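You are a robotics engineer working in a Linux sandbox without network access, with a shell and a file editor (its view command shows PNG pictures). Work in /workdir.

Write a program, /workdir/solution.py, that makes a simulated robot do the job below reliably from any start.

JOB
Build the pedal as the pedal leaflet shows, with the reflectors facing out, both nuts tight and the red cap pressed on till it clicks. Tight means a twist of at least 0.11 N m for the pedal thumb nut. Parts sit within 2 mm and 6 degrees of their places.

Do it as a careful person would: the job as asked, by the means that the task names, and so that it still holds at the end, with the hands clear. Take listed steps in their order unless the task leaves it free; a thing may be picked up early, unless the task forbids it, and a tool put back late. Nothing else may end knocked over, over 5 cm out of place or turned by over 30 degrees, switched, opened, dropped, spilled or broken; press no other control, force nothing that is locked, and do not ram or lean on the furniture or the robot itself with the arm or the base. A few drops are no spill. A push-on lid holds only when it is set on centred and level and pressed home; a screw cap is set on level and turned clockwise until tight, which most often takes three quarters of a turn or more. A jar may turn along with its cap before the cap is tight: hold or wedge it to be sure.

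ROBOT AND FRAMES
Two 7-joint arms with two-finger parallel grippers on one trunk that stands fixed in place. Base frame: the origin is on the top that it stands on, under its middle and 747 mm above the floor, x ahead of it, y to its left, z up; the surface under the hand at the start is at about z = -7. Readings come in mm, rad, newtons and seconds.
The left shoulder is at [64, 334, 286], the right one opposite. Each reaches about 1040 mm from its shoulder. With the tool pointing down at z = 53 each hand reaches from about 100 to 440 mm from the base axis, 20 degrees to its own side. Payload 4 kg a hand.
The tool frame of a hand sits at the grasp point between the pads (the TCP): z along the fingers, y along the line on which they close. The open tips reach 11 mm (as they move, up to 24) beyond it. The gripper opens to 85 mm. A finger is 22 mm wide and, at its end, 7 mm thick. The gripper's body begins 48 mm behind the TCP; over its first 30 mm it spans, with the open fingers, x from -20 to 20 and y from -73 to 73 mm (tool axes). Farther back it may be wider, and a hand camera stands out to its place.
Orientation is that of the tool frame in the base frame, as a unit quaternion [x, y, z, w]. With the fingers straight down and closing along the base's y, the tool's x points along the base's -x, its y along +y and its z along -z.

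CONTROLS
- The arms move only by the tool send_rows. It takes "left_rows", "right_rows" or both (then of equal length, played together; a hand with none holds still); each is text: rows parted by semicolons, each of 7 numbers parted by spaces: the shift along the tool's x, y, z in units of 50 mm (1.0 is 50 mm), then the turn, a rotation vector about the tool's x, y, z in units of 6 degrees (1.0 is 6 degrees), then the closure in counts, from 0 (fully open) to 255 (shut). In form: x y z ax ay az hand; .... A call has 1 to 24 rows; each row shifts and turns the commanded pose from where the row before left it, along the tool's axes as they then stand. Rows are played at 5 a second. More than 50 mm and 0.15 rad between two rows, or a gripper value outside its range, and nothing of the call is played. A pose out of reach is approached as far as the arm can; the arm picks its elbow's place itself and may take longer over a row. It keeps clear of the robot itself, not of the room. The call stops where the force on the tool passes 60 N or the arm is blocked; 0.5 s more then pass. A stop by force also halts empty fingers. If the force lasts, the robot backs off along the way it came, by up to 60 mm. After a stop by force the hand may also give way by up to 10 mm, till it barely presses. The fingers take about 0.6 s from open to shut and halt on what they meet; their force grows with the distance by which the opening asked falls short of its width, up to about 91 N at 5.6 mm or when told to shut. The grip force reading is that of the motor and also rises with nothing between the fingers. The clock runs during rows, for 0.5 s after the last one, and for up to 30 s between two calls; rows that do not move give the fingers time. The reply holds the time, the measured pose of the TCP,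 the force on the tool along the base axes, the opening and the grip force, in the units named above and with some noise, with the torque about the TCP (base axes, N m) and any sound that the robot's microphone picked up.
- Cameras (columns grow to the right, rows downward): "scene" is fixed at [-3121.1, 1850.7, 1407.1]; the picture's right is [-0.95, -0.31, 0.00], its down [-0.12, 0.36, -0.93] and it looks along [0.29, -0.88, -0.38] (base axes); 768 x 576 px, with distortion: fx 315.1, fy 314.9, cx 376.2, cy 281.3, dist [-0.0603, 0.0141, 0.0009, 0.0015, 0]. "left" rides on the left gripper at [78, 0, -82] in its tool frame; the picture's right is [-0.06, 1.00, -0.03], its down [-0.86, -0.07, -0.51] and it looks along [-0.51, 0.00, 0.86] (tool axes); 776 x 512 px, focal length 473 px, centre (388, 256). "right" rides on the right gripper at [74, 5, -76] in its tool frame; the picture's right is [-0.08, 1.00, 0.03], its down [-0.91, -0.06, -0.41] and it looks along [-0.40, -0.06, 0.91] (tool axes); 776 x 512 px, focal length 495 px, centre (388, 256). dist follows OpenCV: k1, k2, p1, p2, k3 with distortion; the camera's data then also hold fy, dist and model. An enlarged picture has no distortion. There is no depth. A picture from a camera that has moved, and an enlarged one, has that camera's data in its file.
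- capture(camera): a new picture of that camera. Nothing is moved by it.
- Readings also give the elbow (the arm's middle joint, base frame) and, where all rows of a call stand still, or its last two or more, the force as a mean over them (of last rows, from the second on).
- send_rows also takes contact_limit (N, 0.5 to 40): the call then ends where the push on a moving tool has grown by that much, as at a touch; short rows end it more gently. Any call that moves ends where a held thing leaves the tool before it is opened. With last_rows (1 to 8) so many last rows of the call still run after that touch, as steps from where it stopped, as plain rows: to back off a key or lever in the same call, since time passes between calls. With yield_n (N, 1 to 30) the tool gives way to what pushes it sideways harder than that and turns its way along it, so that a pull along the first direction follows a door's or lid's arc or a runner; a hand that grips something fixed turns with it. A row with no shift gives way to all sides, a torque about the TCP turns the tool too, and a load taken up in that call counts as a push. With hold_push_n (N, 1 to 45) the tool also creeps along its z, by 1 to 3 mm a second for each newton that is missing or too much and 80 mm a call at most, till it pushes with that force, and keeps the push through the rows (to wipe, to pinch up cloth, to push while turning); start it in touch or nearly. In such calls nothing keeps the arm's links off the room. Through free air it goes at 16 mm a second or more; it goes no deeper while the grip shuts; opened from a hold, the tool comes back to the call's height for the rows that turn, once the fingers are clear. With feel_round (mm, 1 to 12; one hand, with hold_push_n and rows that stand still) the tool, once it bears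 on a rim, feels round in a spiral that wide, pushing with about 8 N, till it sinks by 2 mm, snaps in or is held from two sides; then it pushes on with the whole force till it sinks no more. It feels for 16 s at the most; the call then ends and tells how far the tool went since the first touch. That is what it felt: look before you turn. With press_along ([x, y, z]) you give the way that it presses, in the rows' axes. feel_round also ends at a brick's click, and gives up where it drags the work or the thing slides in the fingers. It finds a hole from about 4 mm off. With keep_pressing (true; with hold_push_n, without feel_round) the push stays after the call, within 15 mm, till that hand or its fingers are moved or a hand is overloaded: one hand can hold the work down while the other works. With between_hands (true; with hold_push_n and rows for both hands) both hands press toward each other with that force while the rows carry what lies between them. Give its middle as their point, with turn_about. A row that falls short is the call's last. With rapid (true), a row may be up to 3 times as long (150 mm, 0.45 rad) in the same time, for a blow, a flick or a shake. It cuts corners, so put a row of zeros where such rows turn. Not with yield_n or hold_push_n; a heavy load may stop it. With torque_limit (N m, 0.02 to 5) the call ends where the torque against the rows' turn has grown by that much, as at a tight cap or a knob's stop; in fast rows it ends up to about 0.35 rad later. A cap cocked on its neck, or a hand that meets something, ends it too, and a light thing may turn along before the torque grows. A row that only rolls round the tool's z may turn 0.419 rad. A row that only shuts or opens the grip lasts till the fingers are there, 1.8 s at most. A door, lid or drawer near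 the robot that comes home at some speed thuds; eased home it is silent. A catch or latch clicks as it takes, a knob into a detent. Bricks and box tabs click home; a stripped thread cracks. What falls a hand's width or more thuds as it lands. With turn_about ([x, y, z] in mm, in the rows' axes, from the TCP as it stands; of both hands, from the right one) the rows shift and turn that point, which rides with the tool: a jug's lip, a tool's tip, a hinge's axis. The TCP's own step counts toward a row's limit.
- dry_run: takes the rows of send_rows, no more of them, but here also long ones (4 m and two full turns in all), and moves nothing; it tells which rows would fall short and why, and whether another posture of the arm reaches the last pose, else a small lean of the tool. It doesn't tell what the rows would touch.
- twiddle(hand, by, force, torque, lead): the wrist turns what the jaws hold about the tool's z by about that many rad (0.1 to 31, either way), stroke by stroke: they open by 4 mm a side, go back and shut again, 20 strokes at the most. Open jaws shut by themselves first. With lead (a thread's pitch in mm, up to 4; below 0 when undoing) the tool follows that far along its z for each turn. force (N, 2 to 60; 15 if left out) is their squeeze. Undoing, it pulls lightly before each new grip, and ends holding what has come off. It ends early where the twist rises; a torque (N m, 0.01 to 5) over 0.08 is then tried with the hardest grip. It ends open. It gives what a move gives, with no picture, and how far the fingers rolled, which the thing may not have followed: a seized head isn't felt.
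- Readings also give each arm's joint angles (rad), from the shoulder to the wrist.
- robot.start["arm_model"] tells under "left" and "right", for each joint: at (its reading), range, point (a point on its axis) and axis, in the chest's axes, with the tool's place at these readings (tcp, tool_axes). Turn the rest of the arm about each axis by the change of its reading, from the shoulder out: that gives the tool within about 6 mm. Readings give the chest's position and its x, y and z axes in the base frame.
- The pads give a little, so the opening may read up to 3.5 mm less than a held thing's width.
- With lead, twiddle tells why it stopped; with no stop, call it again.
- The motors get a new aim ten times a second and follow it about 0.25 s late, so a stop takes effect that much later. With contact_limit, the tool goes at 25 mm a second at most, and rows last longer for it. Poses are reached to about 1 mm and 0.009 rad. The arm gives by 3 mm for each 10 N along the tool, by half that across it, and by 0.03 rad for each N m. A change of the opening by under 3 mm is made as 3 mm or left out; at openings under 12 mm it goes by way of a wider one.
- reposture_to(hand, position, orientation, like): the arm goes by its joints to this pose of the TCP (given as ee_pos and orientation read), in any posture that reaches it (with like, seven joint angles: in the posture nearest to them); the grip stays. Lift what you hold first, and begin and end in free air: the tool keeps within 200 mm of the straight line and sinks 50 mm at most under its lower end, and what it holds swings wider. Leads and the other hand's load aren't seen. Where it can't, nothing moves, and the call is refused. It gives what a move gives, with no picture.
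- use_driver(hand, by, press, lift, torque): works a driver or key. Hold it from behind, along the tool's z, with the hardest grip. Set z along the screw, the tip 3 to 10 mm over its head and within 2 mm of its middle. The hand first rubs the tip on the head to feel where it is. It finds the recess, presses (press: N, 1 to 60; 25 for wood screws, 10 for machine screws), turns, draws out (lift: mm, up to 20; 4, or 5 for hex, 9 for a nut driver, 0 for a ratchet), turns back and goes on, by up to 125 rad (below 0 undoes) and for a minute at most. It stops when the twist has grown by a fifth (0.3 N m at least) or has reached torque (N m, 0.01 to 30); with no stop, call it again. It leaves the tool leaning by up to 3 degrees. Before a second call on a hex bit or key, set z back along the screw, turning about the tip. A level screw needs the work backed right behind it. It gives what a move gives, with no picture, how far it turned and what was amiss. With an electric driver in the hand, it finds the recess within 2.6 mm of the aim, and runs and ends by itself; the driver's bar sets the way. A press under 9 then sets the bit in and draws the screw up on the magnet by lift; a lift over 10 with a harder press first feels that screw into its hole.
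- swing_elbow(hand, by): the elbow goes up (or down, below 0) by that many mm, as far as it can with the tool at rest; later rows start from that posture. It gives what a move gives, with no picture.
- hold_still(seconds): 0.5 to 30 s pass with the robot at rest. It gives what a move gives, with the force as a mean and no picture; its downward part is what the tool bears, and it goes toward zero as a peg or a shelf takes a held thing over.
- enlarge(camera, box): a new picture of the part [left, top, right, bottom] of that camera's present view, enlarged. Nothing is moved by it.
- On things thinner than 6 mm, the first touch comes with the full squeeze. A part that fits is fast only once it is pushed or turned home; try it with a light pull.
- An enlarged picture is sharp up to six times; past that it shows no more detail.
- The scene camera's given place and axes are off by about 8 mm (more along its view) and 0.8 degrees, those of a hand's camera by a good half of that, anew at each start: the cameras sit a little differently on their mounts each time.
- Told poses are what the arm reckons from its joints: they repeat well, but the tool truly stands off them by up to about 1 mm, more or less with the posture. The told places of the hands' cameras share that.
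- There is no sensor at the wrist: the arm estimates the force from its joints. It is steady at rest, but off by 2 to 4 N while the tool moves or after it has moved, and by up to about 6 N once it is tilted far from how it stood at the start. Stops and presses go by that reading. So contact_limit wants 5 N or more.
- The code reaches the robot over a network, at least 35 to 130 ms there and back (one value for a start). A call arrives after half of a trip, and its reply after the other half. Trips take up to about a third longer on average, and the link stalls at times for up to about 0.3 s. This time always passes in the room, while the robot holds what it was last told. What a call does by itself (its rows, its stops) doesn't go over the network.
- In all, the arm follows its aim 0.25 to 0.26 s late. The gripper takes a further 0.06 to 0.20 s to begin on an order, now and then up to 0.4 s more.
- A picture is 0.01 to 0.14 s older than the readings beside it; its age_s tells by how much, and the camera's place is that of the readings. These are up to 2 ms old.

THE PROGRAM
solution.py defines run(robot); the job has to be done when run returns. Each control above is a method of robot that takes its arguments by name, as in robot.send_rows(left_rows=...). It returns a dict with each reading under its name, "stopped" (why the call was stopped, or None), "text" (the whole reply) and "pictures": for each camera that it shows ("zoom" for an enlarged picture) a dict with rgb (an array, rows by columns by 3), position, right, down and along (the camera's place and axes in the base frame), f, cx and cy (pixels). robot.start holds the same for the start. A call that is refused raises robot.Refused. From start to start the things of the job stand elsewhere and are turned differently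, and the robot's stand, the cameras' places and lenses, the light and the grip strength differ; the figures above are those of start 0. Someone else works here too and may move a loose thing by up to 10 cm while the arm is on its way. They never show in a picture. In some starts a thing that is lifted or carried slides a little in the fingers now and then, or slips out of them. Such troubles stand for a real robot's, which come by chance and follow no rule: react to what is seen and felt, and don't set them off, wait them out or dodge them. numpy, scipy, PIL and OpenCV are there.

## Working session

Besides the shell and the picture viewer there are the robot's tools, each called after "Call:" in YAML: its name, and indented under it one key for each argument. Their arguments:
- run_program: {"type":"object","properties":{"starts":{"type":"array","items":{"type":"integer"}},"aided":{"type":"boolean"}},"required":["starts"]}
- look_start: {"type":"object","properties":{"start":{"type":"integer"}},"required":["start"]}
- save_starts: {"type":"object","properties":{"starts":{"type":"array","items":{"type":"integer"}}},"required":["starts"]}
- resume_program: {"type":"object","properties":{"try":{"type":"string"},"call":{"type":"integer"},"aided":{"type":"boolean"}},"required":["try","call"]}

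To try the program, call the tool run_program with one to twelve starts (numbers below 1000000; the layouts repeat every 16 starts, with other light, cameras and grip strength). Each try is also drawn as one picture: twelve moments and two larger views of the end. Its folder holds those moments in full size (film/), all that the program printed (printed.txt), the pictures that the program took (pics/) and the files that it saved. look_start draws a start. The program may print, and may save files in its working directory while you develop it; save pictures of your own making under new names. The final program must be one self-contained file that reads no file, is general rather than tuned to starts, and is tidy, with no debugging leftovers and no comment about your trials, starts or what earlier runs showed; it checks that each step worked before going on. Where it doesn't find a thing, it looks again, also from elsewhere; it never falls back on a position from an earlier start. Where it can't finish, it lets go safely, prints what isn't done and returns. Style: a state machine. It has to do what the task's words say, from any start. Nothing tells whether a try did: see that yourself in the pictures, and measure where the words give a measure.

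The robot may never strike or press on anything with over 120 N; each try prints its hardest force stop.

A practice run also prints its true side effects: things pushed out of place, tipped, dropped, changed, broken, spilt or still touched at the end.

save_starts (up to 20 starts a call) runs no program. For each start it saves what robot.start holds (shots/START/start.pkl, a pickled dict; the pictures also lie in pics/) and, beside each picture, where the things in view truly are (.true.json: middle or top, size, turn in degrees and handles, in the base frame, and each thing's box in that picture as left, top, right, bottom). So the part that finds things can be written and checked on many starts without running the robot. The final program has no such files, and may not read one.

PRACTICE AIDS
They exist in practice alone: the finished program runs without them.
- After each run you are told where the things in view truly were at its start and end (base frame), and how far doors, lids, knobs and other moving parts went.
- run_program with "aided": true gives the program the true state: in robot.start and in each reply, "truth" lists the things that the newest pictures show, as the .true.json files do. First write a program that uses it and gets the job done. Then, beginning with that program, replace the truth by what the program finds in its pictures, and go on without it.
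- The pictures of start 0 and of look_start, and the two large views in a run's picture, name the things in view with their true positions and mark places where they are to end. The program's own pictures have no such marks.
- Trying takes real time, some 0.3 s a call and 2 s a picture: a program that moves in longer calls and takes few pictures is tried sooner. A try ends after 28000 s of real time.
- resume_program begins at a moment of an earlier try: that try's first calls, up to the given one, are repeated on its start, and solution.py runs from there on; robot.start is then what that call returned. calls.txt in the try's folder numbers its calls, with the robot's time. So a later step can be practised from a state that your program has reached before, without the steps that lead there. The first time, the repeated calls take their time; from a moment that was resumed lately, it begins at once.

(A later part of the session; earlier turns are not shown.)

```bash
cd /workdir && wc -l src/*.py && cat src/h_job.py
```

```text
  175 src/a_geom.py
  205 src/b_shapes.py
  240 src/c_fit.py
  216 src/d_hand.py
  175 src/e_find.py
  229 src/f_bench.py
  206 src/g_plan.py
  484 src/h_job.py
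 1930 total


# --------------------------------------------------------------------------- the job

# Where the tool stands to look over its half of the bench: x, y toward its own side, z and pitch.
OUTLOOKS = [(280, 470, 340, 22), (260, 400, 310, 5), (280, 280, 340, 22),
            (260, 210, 310, 5), (280, 90, 340, 22), (260, 20, 310, 5)]
SAFE_HEIGHT = 330.0
SQUEEZE = 4.0
NUT_TORQUE, NUT_PITCH = 0.25, 0.8
SURE = 0.3
PATIENCE = 45


class State(enum.Enum):
    SURVEY = "learn the cameras, the board, the jig and the loose parts"
    CHOOSE = "choose a part for the leaflet's next step"
    SEARCH = "look over the whole bench again"
    INSPECT = "look closely at a doubtful part from two sides"
    PICK = "take the part"
    SET_DOWN = "stand the part on the board, to take it in another way"
    CARRY = "bring the part over its seat and measure both"
    INSERT = "feel the part into its seat and let go"
    CHECK = "see whether the part is home"
    PRESS = "press the part home with the finger tips"
    SQUARE = "set a tread block or the barrel straight"
    TIGHTEN = "screw a nut down"
    RECOVER = "get clear after a mishap"
    WITHDRAW = "take the hands away"
    DONE = "stop"


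class Job:
    """The state machine. Each state is a method of the same name that returns the next state."""

    def __init__(self, robot):
        self.robot = robot
        self.hands = [Hand(robot, "right"), Hand(robot, "left")]
        self.hand = self.hands[1]
        self.bench = None
        self.steps = list(LEAFLET)
        self.mistaken, self.sweeps = [], 0
        self.part = self.grasp = self.held = None
        self.begin_step()

    def begin_step(self):
        self.visits = dict.fromkeys(State, 0)
        self.failed = []
        self.placed = self.fastened = False

    @property
    def step(self):
        return self.steps[0]

    def run(self, state=State.SURVEY):
        while state is not State.DONE:
            self.visits[state] += 1
            if sum(self.visits.values()) > PATIENCE:
                state = State.WITHDRAW
            state = self.attempt(getattr(self, state.name.lower())) or State.RECOVER
        if self.steps:
            print("Not done:", ", ".join(step.title for step in self.steps))
        else:
            print("The pedal is built.")

    def attempt(self, action):
        try:
            return action()
        except (Trouble, self.robot.Refused) as trouble:
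            print(f"{action.__name__}: {trouble}")
            return None

    # ---- getting about

    def terrain(self):
        return Terrain(self.bench, self.bench.pedal() + self.bench.loose)

    def load(self):
        """Points of the held part in the tool frame."""
        return np.zeros((0, 3)) if self.held is None else self.bench.points(Part(self.step.kind, self.held))

    def lift(self):
        hand = self.hand
        if self.bench is None:
            clear = raised(hand.aim, max(0, SAFE_HEIGHT - hand.aim[2, 3]))
        else:
            clear = self.terrain().aloft(hand.aim, self.load())
        if self.placed and self.held is not None:
            if hand.approach(clear, 5, 15):
                self.let_go()
                raise Trouble(f"the {self.step.title} won't come off the jig")
            self.placed = False
        elif clear[2, 3] > hand.aim[2, 3] + 2:
            hand.go(clear, step=15)

    def untwist(self, goal):
        """Rise well clear of the bench, and take up the plain posture on the way to a goal."""
        hand, (x, y) = self.hand, goal[:2, 3]
        hand.go(raised(self.terrain().aloft(raised(hand.aim, -70), self.load()), 70))
        place = [np.clip(x, 240, 330), hand.side * max(hand.side * y, -150), SAFE_HEIGHT]
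        hand.reposture(frame(place, tool_rotation(heading_of(goal))))

    def travel(self, goal, rise=0.0):
        """Bring the working hand over a pose that it can sink to, at least that high and clear of everything."""
        hand, terrain, load = self.hand, self.terrain(), self.load()
        for twisted in sorted({hand.is_twisted(), True}):
            if twisted:
                self.untwist(goal)
            start = terrain.aloft(hand.aim, load)
            way = [start, *terrain.way(hand, start, terrain.aloft(raised(goal, rise), load), load)]
            if hand.can_follow([*way, goal]):
                return hand.go(*way)
        hand.barred.append(goal)
        raise Trouble(f"the {hand.name} arm can't follow the planned way")

    def park(self):
        if self.bench is None:
            self.lift()
            self.hand.go(self.hand.parking)
        else:
            self.travel(self.hand.parking)
        if abs(self.hand.joints[2]) > 0.8:
            self.hand.reposture(self.hand.parking)

    def use(self, hand):
        """One hand works at a time; the other waits beside its shoulder."""
        if hand is not self.hand:
            self.park()
        self.hand = hand

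    def effort(self, hand, pose):
        """What it costs a hand to take up a pose."""
        return hand.strain(pose) + abs(hand.wound_heading(pose) - hand.wound_heading(hand.aim, hand.joints[6])) / 40

    def viewpoint(self, hand, place, headings=range(0, 360, 30)):
        """The easiest upright pose from which a hand's camera sees a place, at one of the headings if it can."""
        terrain, options = self.terrain(), []
        for heading, ahead, rise in itertools.product({*headings, *range(0, 360, 30)}, (0, 60, 120), (0, 60)):
            pose = raised(terrain.aloft(frame(place, tool_rotation(heading)) @ frame(ahead * X)), rise)
            amiss = np.abs(wrap(np.array(headings) - heading)).min()
            options.append((self.effort(hand, pose) + (ahead + rise) / 8 + amiss, pose))
        options.sort(key=lambda option: option[0])
        return next((option for option in options if terrain.headroom(option[1], 85, roomy=True) > 0), (np.inf, None))

    def stand_over(self, place, headings=range(0, 360, 30)):
        cost, pose = self.viewpoint(self.hand, place, headings)
        if not np.isfinite(cost):
            raise Trouble(f"the {self.hand.name} hand can't get to where it should look")
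        self.travel(pose)

    def at_seat(self, x, z, gap):
        """A hand and its upright pose with the finger tips at a place on the jig, closing across the rods' line."""
        along = bearing_of(self.bench.jig[:3, 0])
        place = carry(self.bench.sized(self.bench.jig), [x, 0, z]) + tip_reach(gap) * Z
        options = [(hand, frame(place, tool_rotation(heading))) for hand in self.hands for heading in (along, along + 180)]
        hand, pose = min(options, key=lambda option: self.effort(*option) + 8 * (option[0] is not self.hand))
        self.use(hand)
        return hand, pose

    # ---- looking

    def sweep(self, hand):
        """Pictures of a hand's half of the bench; each round takes them from other places."""
        self.use(hand)
        self.lift()
        hand.open_to(85)
        heading, aside = [(0, 0), (25, -45), (-25, 45)][self.sweeps // 2 % 3]
        self.sweeps += 1
        views = []
        for x, y, z, pitch in OUTLOOKS:
            hand.go(frame([x, hand.side * y + aside, z], tool_rotation(heading, pitch)))
            views.append(hand.capture())
        return views

    def look_round(self, place, points):
        """Two close views of some points, from sides that lie well apart."""
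        self.hand.open_to(85)
        self.stand_over(place)
        first = self.hand.zoom(points)
        self.stand_over(place, heading_of(self.hand.aim) + np.arange(120, 241, 30))
        return [first, self.hand.zoom(points)]

    def look_at_jig(self):
        """A close view in which the jig is measured anew. If it has gone, it is looked for from higher up."""
        hand, bench = self.hand, self.bench
        carried = [] if self.held is None else [Part(self.step.kind, hand.pose @ self.held)]
        view = hand.zoom(np.concatenate([bench.points(part) for part in bench.pedal() + carried]))
        if bench.follow_jig(view, carried):
            return view
        views = []
        for aside in (-90, 90):
            self.travel(frame([260, bench.jig[1, 3] + aside, SAFE_HEIGHT], tool_rotation(0, 12)))
            views.append(hand.capture())
        bench.find_jig(views)
        raise Trouble("the jig was not where it had been")

    def sight_load(self, view):
        seen = self.bench.find_in_hand(view, self.step.kind, self.held)
        if not self.hand.grips(self.grasp.width):
            raise Trouble(f"the {self.step.kind.name} has left the fingers")
        if seen.merit > 0.15:
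            self.held = seen.pose

    def take_stock(self, views):
        self.bench.take_stock(views, [step.kind for step in self.steps], self.mistaken)

    def update(self, seen):
        """Replace the chosen part by a newer sighting of it."""
        self.bench.loose = [part for part in self.bench.loose if part is not self.part] + [seen]
        self.part = seen

    # ---- states

    def survey(self):
        self.bench, far, fingers = None, {}, {}
        for hand in self.hands:
            far[hand] = self.sweep(hand)
            fingers[hand] = far[hand][-1:]
            for gap in (50, 20):
                hand.open_to(gap)
                fingers[hand].append(hand.capture())
            hand.correction = fit_camera_to_fingers(fingers[hand])
        views = sum(far.values(), [])
        board, scale, quality = find_board(views)
        if quality < SURE:
            raise Trouble("the board is not to be seen")
        bench = Bench(board, scale, [np.zeros(2)] + [hand.shoulder[:2] for hand in self.hands])
        for hand in self.hands:
            hand.white = bench.board_colour(far[hand])
        bench.map_table(views)
        bench.find_jig(views)
        self.bench, fits = bench, []
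        for hand in self.hands[::-1]:
            self.use(hand)
            near = self.look_round(bench.jig[:3, 3] + 140 * Z, bench.points(Part(JIG, bench.jig)))
            hand.correction, *fitted = fit_camera_to_bench(fingers[hand], far[hand] + near, board, bench.jig, scale)
            fits.append(fitted)
        boards, jigs, scales = zip(*fits)
        bench.board, bench.jig, bench.scale = halfway(*boards), halfway(*jigs), np.mean(scales)
        self.take_stock(views)
        return State.CHOOSE

    def choose(self):
        if not self.steps:
            return State.WITHDRAW
        parts = [part for part in self.bench.loose if part.kind is self.step.kind]
        if not parts:
            return State.SEARCH
        self.part = best_of(parts)
        return State.PICK if self.part.upright and self.part.merit > SURE and not self.failed else State.INSPECT

    def search(self):
        views = sum((self.sweep(hand) for hand in sorted(self.hands, key=lambda hand: hand is not self.hand)), [])
        self.bench.find_jig(views)
        self.take_stock(views)
        return State.CHOOSE

    def inspect(self):
        bench, place = self.bench, self.bench.middle(self.part)
        self.use(min(self.hands, key=lambda hand: self.viewpoint(hand, place)[0] + 4 * (hand is not self.hand)))
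        seen = bench.study(self.look_round(place, box_points(place - [45, 45, 10], place + [45, 45, 30], 90)), self.part)
        if seen.merit > SURE and not bench.crowds(seen, self.part):
            self.update(seen)
            return State.PICK
        print(f"inspect: no {self.part.kind.name} is where one was thought to be")
        self.mistaken.append(self.part)
        return State.SEARCH

    def pick(self):
        bench, planned = self.bench, self.part
        grasp = self.grasp = plan_grasp(planned, bench.seat(self.step), bench, self.hands, self.failed)
        hand, held = grasp.hand, inv(grasp.pose) @ planned.pose
        self.failed.append(grasp)
        self.use(hand)
        hand.counts = counts_of(grasp.opening)
        self.travel(grasp.pose)
        if grasp.pose[2, 2] > -0.98:
            hand.go(raised(grasp.pose, 55), step=20)
        views = [hand.zoom(bench.points(planned))]
        seen = bench.confirm(views[0], planned)
        if seen.merit < SURE:
            self.failed.pop()
            return State.INSPECT
        self.update(seen)
        if np.linalg.norm(bench.points(seen) - bench.points(planned), axis=1).max() > 3:
            self.failed.pop()
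            return State.PICK
        hand.go(raised(seen.pose @ inv(held), 22 + planned.kind.size[2] / 4), step=20)
        views.append(hand.zoom(bench.points(seen)))
        seen = bench.refine(views, seen, 1, 0.5, 0, 1.5, bench.pedal())
        if bench.refine(views[1:], seen, 0.3, 0.3, 0, 0, bench.pedal()).merit < SURE / 2:
            raise Trouble(f"the {seen.kind.name} is no longer under the fingers")
        goal = seen.pose @ inv(held)
        if hand.approach(raised(goal, -1.5 * (grasp.purchase < 4)), 5, 8) and hand.miss(goal) > 3:
            raise Trouble(f"the fingers met something on their way to the {seen.kind.name}")
        offset = carry(inv(hand.pose), goal[:3, 3]) * [1, 0, 1]
        hand.open_to(grasp.width - SQUEEZE)
        if not hand.grips(grasp.width):
            raise Trouble(f"the fingers closed to {hand.gap:.1f} mm, not on the {seen.kind.name}")
        self.failed.pop()
        self.held = frame(offset) @ held
        bench.loose.remove(self.part)
        self.lift()
        return State.CARRY if grasp.to_seat else State.SET_DOWN

    def let_go(self):
        self.hand.open_to(self.grasp.width + 8)
        self.held = None
        self.lift()

    def set_down(self):
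        hand, bench, kind = self.hand, self.bench, self.step.kind
        self.sight_load(hand.zoom(carry(hand.pose, self.load())))
        spots = list(free_spots(bench, bench.pedal() + bench.loose))
        plan = setting_down(self.grasp, kind, self.held, bench.scale, self.terrain(), spots)
        if plan is None:
            raise Trouble(f"there is no place to stand the {kind.name}")
        goal = plan[1]
        self.travel(goal)
        if hand.approach(raised(goal, 4), 5, 8):
            raise Trouble(f"something is in the way where the {kind.name} was to stand")
        hand.approach(raised(goal, -1), 1, 5)
        self.update(Part(kind, goal @ self.held, 1.0))
        self.let_go()
        return State.CHOOSE

    def carry(self):
        bench, grasp, step = self.bench, self.grasp, self.step
        plan = seating(grasp, step.kind, self.held, bench.seat(step), bench.scale, self.terrain())
        if plan:
            self.travel(plan[1])
            view = self.look_at_jig()
            self.sight_load(view)
            if step.kind is REFLECTOR:
                bench.follow_block(view, step.x, [Part(step.kind, view.tool @ self.held)])
            plan = seating(grasp, step.kind, self.held, bench.seat(step), bench.scale, self.terrain())
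        if not plan:
            return State.SET_DOWN
        grasp.goal = plan[1]
        return State.INSERT

    def insert(self):
        hand, step, home, scale = self.hand, self.step, self.grasp.goal, self.bench.scale
        entry = scale * (step.entry - step.z)
        last = max(scale * (step.rest - step.z), 1 - self.terrain().headroom(home, self.grasp.width, self.grasp.width + 8))
        hand.clicked, self.placed = False, True
        hand.go(raised(home, entry + 4), step=10)
        for level, pace, limit in ((max(entry - 6, last), 1, 7), (last, 4, 10)):
            for _ in range(3):
                above = hand.aim[2, 3] - home[2, 3]
                if above > level:
                    hand.approach(raised(hand.aim, level - 1 - above), pace, limit)
                stuck_at = hand.pose[2, 3] - home[2, 3]
                if stuck_at < level + 2:
                    break
                hand.push_down(12, 1, feel_round=3)
                if hand.pose[2, 3] - home[2, 3] > max(stuck_at - 1.5, level + 2):
                    raise Trouble(f"the {step.title} stops {stuck_at:.1f} mm above its seat")
        if step.kind is BARREL:
            self.push_over_bearing(home)
        self.let_go()
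        return State.TIGHTEN if step.kind is NUT else State.PRESS if step.snug else State.CHECK

    def push_over_bearing(self, home):
        """Try places ever farther round the barrel's seat, till a firm push sends it down."""
        hand = self.hand
        for count in range(12):
            aim = frame(0.45 * np.sqrt(count) * spin(137.5 * count * Z) @ X) @ home
            hand.play([raised(hand.aim, 2), raised(aim, 9.5)])
            if hand.approach(raised(aim, -1), 2, 7):
                hand.push_down(25, 1.6)
            if hand.pose[2, 3] - home[2, 3] < 3.5:
                return

    def check(self):
        bench, step = self.bench, self.step
        bench.loose = [part for part in bench.loose if part is not self.part]
        seat = bench.seat(step)
        self.hand.counts = counts_of(60)
        for aslant in (-1) ** self.visits[State.CHECK] * np.array([35, -35]):
            self.stand_over(seat[:3, 3], bearing_of(seat[:3, 0]) + aslant + np.array([0] if step.x else [0, 180]))
            view = self.look_at_jig()
            seen = bench.find_on_jig(view, step)
            if seen.merit > SURE:
                break
        else:
            print(f"check: the {step.title} is not on the jig")
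            self.placed = False
            return State.SEARCH
        off = inv(bench.seat(step)) @ seen.pose
        right_way = off[0, 0] > 0 and off[2, 2] > 0
        if right_way and off[2, 3] < 1.5 and (self.fastened or step.kind not in (NUT, CAP)):
            if step.kind is REFLECTOR and abs(bench.follow_block(view, step.x, [seen])) > 3.5:
                return State.SQUARE
            bench.fitted.append(Part(step.kind, inv(bench.jig) @ bench.seat(step)))
            print(f"The {self.steps.pop(0).title} is home.")
            self.begin_step()
            return State.CHOOSE
        print(f"check: the {step.title} stands {off[2, 3]:.1f} mm high" + ", the wrong way round" * (not right_way))
        remedy = State.TIGHTEN if step.kind is NUT else State.PRESS
        if step.snug and step.kind is not CAP and self.visits[remedy] < 5 * self.visits[State.INSERT]:
            return State.SQUARE
        if right_way and self.visits[remedy] < 2 * self.visits[State.INSERT]:
            return remedy
        if right_way and off[2, 3] < 2.5:
            return remedy if self.visits[remedy] < 5 else State.WITHDRAW
        self.update(seen)
        return State.PICK

    def press(self):
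        step = self.step
        hand, goal = self.at_seat(1.1 * step.x, step.z + step.kind.size[2] - 1, step.straddle)
        self.travel(goal, step.entry - step.z + 8)
        hand.open_to(step.straddle)
        if hand.approach(goal, 4, 7) or step.snug:
            hand.push_down(45 if step.snug or self.visits[State.PRESS] > 1 else 20, 3)
        self.fastened = hand.clicked
        self.lift()
        return State.CHECK

    def square(self):
        kind, x = (BLOCK, np.sign(self.step.x) * (ROD_X + 4)) if self.step.x else (BARREL, 0)
        width = self.bench.scale * kind.size[1]
        hand, goal = self.at_seat(x, BODY_TOP - 12, width)
        hand.counts = counts_of(width + 12)
        self.travel(goal)
        if hand.approach(goal, 5, 8):
            raise Trouble(f"the fingers met something beside the {kind.name}")
        hand.open_to(width - SQUEEZE)
        if kind is BARREL:
            hand.play([frame(1.6 * np.sin(np.pi * t) * spin(900 * t * Z) @ X) @ goal for t in np.linspace(0, 1, 24)])
        hand.open_to(width + 12)
        self.lift()
        return State.PRESS if kind is BARREL else State.CHECK

    def tighten(self):
        gap = self.bench.scale * NUT.size[0] + 8
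        hand, grip = self.at_seat(self.step.x, SPINDLE_TOP + 0.5, gap)
        self.travel(grip)
        hand.open_to(gap)
        stops = 0
        for _ in range(8):
            if hand.approach(grip, 5, 8):
                raise Trouble("the fingers met something beside the nut")
            reply = hand.twiddle(by=1.5 if stops else 16, force=20, torque=NUT_TORQUE, lead=NUT_PITCH)
            stops = stops + 1 if "torque asked" in (reply["stopped"] or "") else 0
            if stops == 2:
                break
        self.fastened = stops == 2
        self.lift()
        return State.CHECK

    def recover(self):
        hand = self.hand
        hand.forget_aim()
        if self.held is not None and hand.grips(self.grasp.width):
            self.lift()
            if self.visits[State.RECOVER] % 3:
                return State.CARRY
            self.failed.append(self.grasp)
            return State.SET_DOWN
        lost, self.held = self.held is not None, None
        hand.open_to(hand.gap + 10)
        self.lift()
        if self.bench is None or not (self.bench.loose or self.bench.fitted):
            return State.SURVEY
        return State.CHECK if self.placed or lost else State.CHOOSE

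    def withdraw(self):
        if self.held is not None:
            self.attempt(self.lift)
            self.attempt(self.set_down)
        if self.held is not None:
            self.attempt(self.lower_and_let_go)
        self.attempt(self.park)
        return State.DONE

    def lower_and_let_go(self):
        self.hand.approach(raised(self.hand.aim, self.bench.table_z - self.hand.aim[2, 3]), 5, 6)
        self.let_go()


def run(robot):
    Job(robot).run()
```

```bash
cd /workdir && cat mk.py devtail.py devjob.py lg.py
```

```text
# mk.py [final] | mk.py RUN CALL [exp.py]
import sys,glob,pickle,base64,zlib
s=''.join(open(f).read() for f in sorted(glob.glob('src/*.py')))
a=sys.argv[1:]
if a!=['final']:
    s+=open('devtail.py').read()+open('devjob.py').read()
    if len(a)>=2:
        st=[x for x in pickle.load(open(f'runs/{a[0]}/states.pkl','rb')) if x[0]==int(a[1])][0]; print('resume in',st[2])
        s+='RESUME=%r\n'%base64.b64encode(zlib.compress(pickle.dumps(st[2:])))
    if len(a) in (1,3): s+=open(a[-1]).read()
compile(s,'solution.py','exec'); open('solution.py','w').write(s)

# ---------------- development harness
import pickle, time
np.set_printoptions(precision=2, suppress=True, linewidth=220)
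LOG = open('log.txt', 'w')
def log(*a): print(*a, file=LOG, flush=True)
def short(h):
    r = h.reply
    return 'p%s F%s Tz%.2f gap%.1f sq%.0f %s' % (h.pose[:3, 3], h.force, r[h.name + '_ft_torque'][2], h.gap, h.squeeze, [l[:150] for l in r['text'].split('\n') if not l.startswith(('left_', 'right_', 'chest', 'time_s')) and 'joints allow' not in l] or '')
def ps(P): return '%s yaw%.1f tilt%s' % (P[:3, 3], bearing_of(P[:3, 0]), np.degrees(P[:2, 2]).round(1))
class Spy:
    def __init__(s, robot):
        s.r = robot; s.start = robot.start; s.Refused = robot.Refused; s.n = 0; s.calls = 0; s.last = robot.start; s.truth = robot.start.get('truth'); s.full = open('moves.txt', 'w')
    def __getattr__(s, name):
        f = getattr(s.r, name)
        def call(**k):
            r = f(**k); s.calls += 1
            if name in ('capture', 'enlarge'):
                pic = dict(list(r['pictures'].values())[0]); pic['rgb'] = cv2.imencode('.png', pic['rgb'], [cv2.IMWRITE_PNG_COMPRESSION, 1])[1]
                d = {a: v for a, v in s.last.items() if a not in ('pictures', 'arm_model')}
                s.truth = d['truth'] = r.get('truth'); d['pic'] = pic; d['hand'] = k['camera']; d['box'] = k.get('box')
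                pickle.dump(d, open('s%03d_%s.pkl' % (s.n, k['camera']), 'wb')); s.n += 1
                print(s.calls, name, 'pic', s.n - 1, file=s.full, flush=True)
            elif name == 'dry_run':
                print(s.calls, name, r['text'][:300], file=s.full, flush=True)
            else:
                s.last = r
                h = k.get('hand') or ('left' if 'left_rows' in k else 'right')
                rows = k.get(h + '_rows', '')
                print(s.calls, 't%.0f' % r['time_s'], name[:7], h[0], rows.count(';') + 1, rows.split(' ')[-1], {a: b for a, b in k.items() if 'rows' not in a and a not in ('hand', 'position', 'orientation', 'like')} or '', r[h + '_ee_pos'], 'F', r[h + '_wrist_force'], 'g', r[h + '_finger_gap'], r[h + '_gripper_force'], 'q', np.array(r[h + '_joint angles']),
                      [l[:220] for l in r['text'].split('\n') if not l.startswith(('left_', 'right_', 'chest', 'time_s')) and 'joints allow' not in l] or '', file=s.full, flush=True)
            return r
        return call

KN={'bearing':'pedal bearing','barrel':'pedal barrel','tread block':'rubber tread block','reflector':'pedal reflector','end plate':'pedal end plate','thumb nut':'pedal thumb nut','red cap':'dust cap','jig':'pedal spindle in its jig'}
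def instrument(robot):
    import traceback
    def tr(b, p):
        c = carry(b.sized(p.pose), p.kind.centre if p.kind is not JIG else [0, 0, 18.55]); T = [t for t in robot.truth or [] if t['name'] == KN[p.kind.name]]
        if not T: return ''
        t = min(T, key=lambda t: np.linalg.norm(t['centre'] - c)); return ' | err%s yaw%d tilt%d' % ((c - t['centre']).round(1), t['yaw'], t['tilt'])
    def ds(b, p): return '%s m%.2f %s%s' % (p.kind.name, p.merit, ps(p.pose), tr(b, p))
    def wrapm(cls, name, fmt):
        f = getattr(cls, name)
        def g(s, *a, **k):
            t = time.process_time(); r = f(s, *a, **k); log('   ', name, '#%d' % (robot.n - 1), '%.1fs' % (time.process_time() - t), fmt(s, r, *a)); return r
        g.__name__ = name; setattr(cls, name, g)
    ref = Bench.refine; fit0 = fit
    def fit1(*a): r = fit0(*a); SZ.append(r[0][-1]); return r
    SZ = []; globals()['fit'] = fit1
    def refine(s, *a, **k): s.last = ref(s, *a, **k); return s.last
    Bench.refine = refine
    wrapm(Bench, 'confirm', lambda s, r, v, p: ds(s, r) + ' moved%s' % (r.pose[:3, 3] - p.pose[:3, 3]).round(1))
    wrapm(Bench, 'study', lambda s, r, *a: ds(s, r))
    wrapm(Bench, 'follow_jig', lambda s, r, *a: ds(s, s.last) + ' sz%.3f' % SZ[-1])
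    wrapm(Bench, 'find_jig', lambda s, r, *a: ps(s.jig))
    wrapm(Bench, 'follow_block', lambda s, r, *a: 'm%.2f ' % s.last.merit + ps(inv(s.jig) @ s.last.pose) + tr(s, s.last))
    wrapm(Bench, 'find_on_jig', lambda s, r, v, st: '%s m%.2f ' % (st.title, r.merit) + ps(inv(s.seat(st)) @ r.pose) + tr(s, r))
    wrapm(Bench, 'find_in_hand', lambda s, r, v, k, h: '%s m%.2f d%s r%s' % (k.name, r.merit, carry(r.pose, k.middle) - carry(h, k.middle), unspin(r.pose[:3, :3] @ h[:3, :3].T)) + tr(s, Part(k, v.tool @ r.pose)) + ' sz%.3f' % SZ[-2])
    wrapm(Bench, 'take_stock', lambda s, r, *a: 'scale %.3f board %s\n' % (s.scale, ps(s.board)) + '\n'.join('        %s m%.2f %s' % (p.kind.name, p.merit, ps(p.pose)) for p in s.loose))
    G = globals(); pg, fb = plan_grasp, fit_camera_to_bench
    def plan(*a):
        g = pg(*a); log('    plan', g.hand.name, g.pose[:3, 3], 'head%.0f pitch%.0f w%.1f open%.0f cost%.0f' % (heading_of(g.pose), np.degrees(np.arcsin(g.pose[2, 0])), g.width, g.opening, g.cost), 'seat' if g.to_seat else 'STAGE'); return g
    def fitb(fv, v, *a):
        r = fb(fv, v, *a); log('    cal', v[0].hand.name, v[0].hand.correction[:3, 3], '->', r[0][:3, 3], unspin(r[0][:3, :3]), 'board', ps(r[1]), 'jig', ps(r[2]), 's%.4f' % r[3]); return r
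    G['plan_grasp'], G['fit_camera_to_bench'] = plan, fitb
    pr = print
    def prn(*a, **k):
        if 'file' not in k: log('  >>', *a)
        pr(*a, **k)
    G['print'] = prn
    at = Job.attempt
    def attempt(s, action):
        log(action.__name__.upper(), s.steps[0].title if s.steps else '', 'call', robot.calls, 't%.0f' % robot.last['time_s']); pr('#', action.__name__.upper(), file=robot.full)
        save_state(s, action.__name__, robot)
        return at(s, action)
    Job.attempt = attempt
KINDS = {k.name: k for k in (BEARING, BARREL, BLOCK, REFLECTOR, PLATE, NUT, CAP, JIG)}
def freeze(o, job, memo):
    if isinstance(o, Kind): return ('@kind', o.name)
    if isinstance(o, Step): return ('@step', LEAFLET.index(o))
    if isinstance(o, State): return ('@state', o.name)
    if isinstance(o, Spy): return ('@robot',)
    if isinstance(o, (Part, Bench, Grasp, Hand)):
        if id(o) in memo: return ('@ref', id(o))
        memo.add(id(o)); return ('@obj', id(o), type(o).__name__, [(k, freeze(v, job, memo)) for k, v in vars(o).items() if k not in ('reply', 'last')])
    if isinstance(o, list): return [freeze(v, job, memo) for v in o]
    if isinstance(o, dict): return ('@dict', [(freeze(k, job, memo), freeze(v, job, memo)) for k, v in o.items()])
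    return o
def thaw(o, robot, memo):
    if isinstance(o, list): return [thaw(v, robot, memo) for v in o]
    if isinstance(o, tuple) and o and isinstance(o[0], str) and o[0][0] == '@':
        t = o[0][1:]
        if t == 'obj':
            r = memo[o[1]] = object.__new__(globals()[o[2]])
            for k, v in o[3]: setattr(r, k, thaw(v, robot, memo))
            return r
        if t == 'dict': return {thaw(k, robot, memo): thaw(v, robot, memo) for k, v in o[1]}
        return robot if t == 'robot' else memo[o[1]] if t == 'ref' else KINDS[o[1]] if t == 'kind' else LEAFLET[o[1]] if t == 'step' else State[o[1]]
    return o
STATES = []
def save_state(job, name, robot):
    STATES.append((robot.calls, robot.n, name, freeze(vars(job), job, set())))
    pickle.dump(STATES, open('states.pkl', 'wb'))
RESUME = None
def run(robot):
    import traceback
    robot = Spy(robot); instrument(robot)
    try:
        if RESUME:
            import base64, zlib
            name, st = pickle.loads(zlib.decompress(base64.b64decode(RESUME)))
            job = object.__new__(Job); vars(job).update(thaw(st, robot, {}))
            for h in job.hands: h.read(robot.start); vars(h).setdefault('barred', [])
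            if 'experiment' in globals(): name = experiment(job, robot)
            if name: job.run(State[name.upper()])
        else:
            Job(robot).run()
    except Exception:
        log(traceback.format_exc()); raise
# lg.py RUN.. : compact log: state trail and anomalies
import sys,re
for r in sys.argv[1:]:
    print('==',r); line=''; last=None
    for l in open(f'runs/{r}/log.txt'):
        l=l.rstrip()
        m=re.match(r'([A-Z_]+) (.*) call (\d+) t(\d+)',l)
        show=False
        if m:
            if m[2]!=last: print(line) if line else 0; line='%s t%s:'%(m[2],m[4]); last=m[2]
            if m[1]!='CHOOSE': line+=' %s@%s'%(m[1][:5],m[3])
            continue
        if '>>' in l: show='is home' not in l
        elif l.startswith('    plan'): show='STAGE' in l or not re.search(r'pitch-?(0|10) ',l)
        elif l.startswith('        '): show=float(re.search(r' m([\d.]+)',l)[1])<.33
        elif re.match(r'    (confirm|study|follow_|find_on|find_in)',l):
            mer=float(re.search(r' m(-?[\d.]+)',l)[1]); e=re.search(r'err\[([^\]]*)\]',l); d=re.search(r' d\[([^\]]*)\] r\[([^\]]*)\]',l)
            show=mer<.45 or 'study' in l or e and max(abs(float(v)) for v in e[1].split())>1.6 or d and (max(abs(float(v)) for v in d[1].split())>1.5 or max(abs(float(v)) for v in d[2].split())>3)
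        else: show=not l.startswith('    ')
        if show: print(line) if line.strip() else 0; line='  '; print('     ',re.sub(r' +',' ',l)[:190])
    print(line)
```

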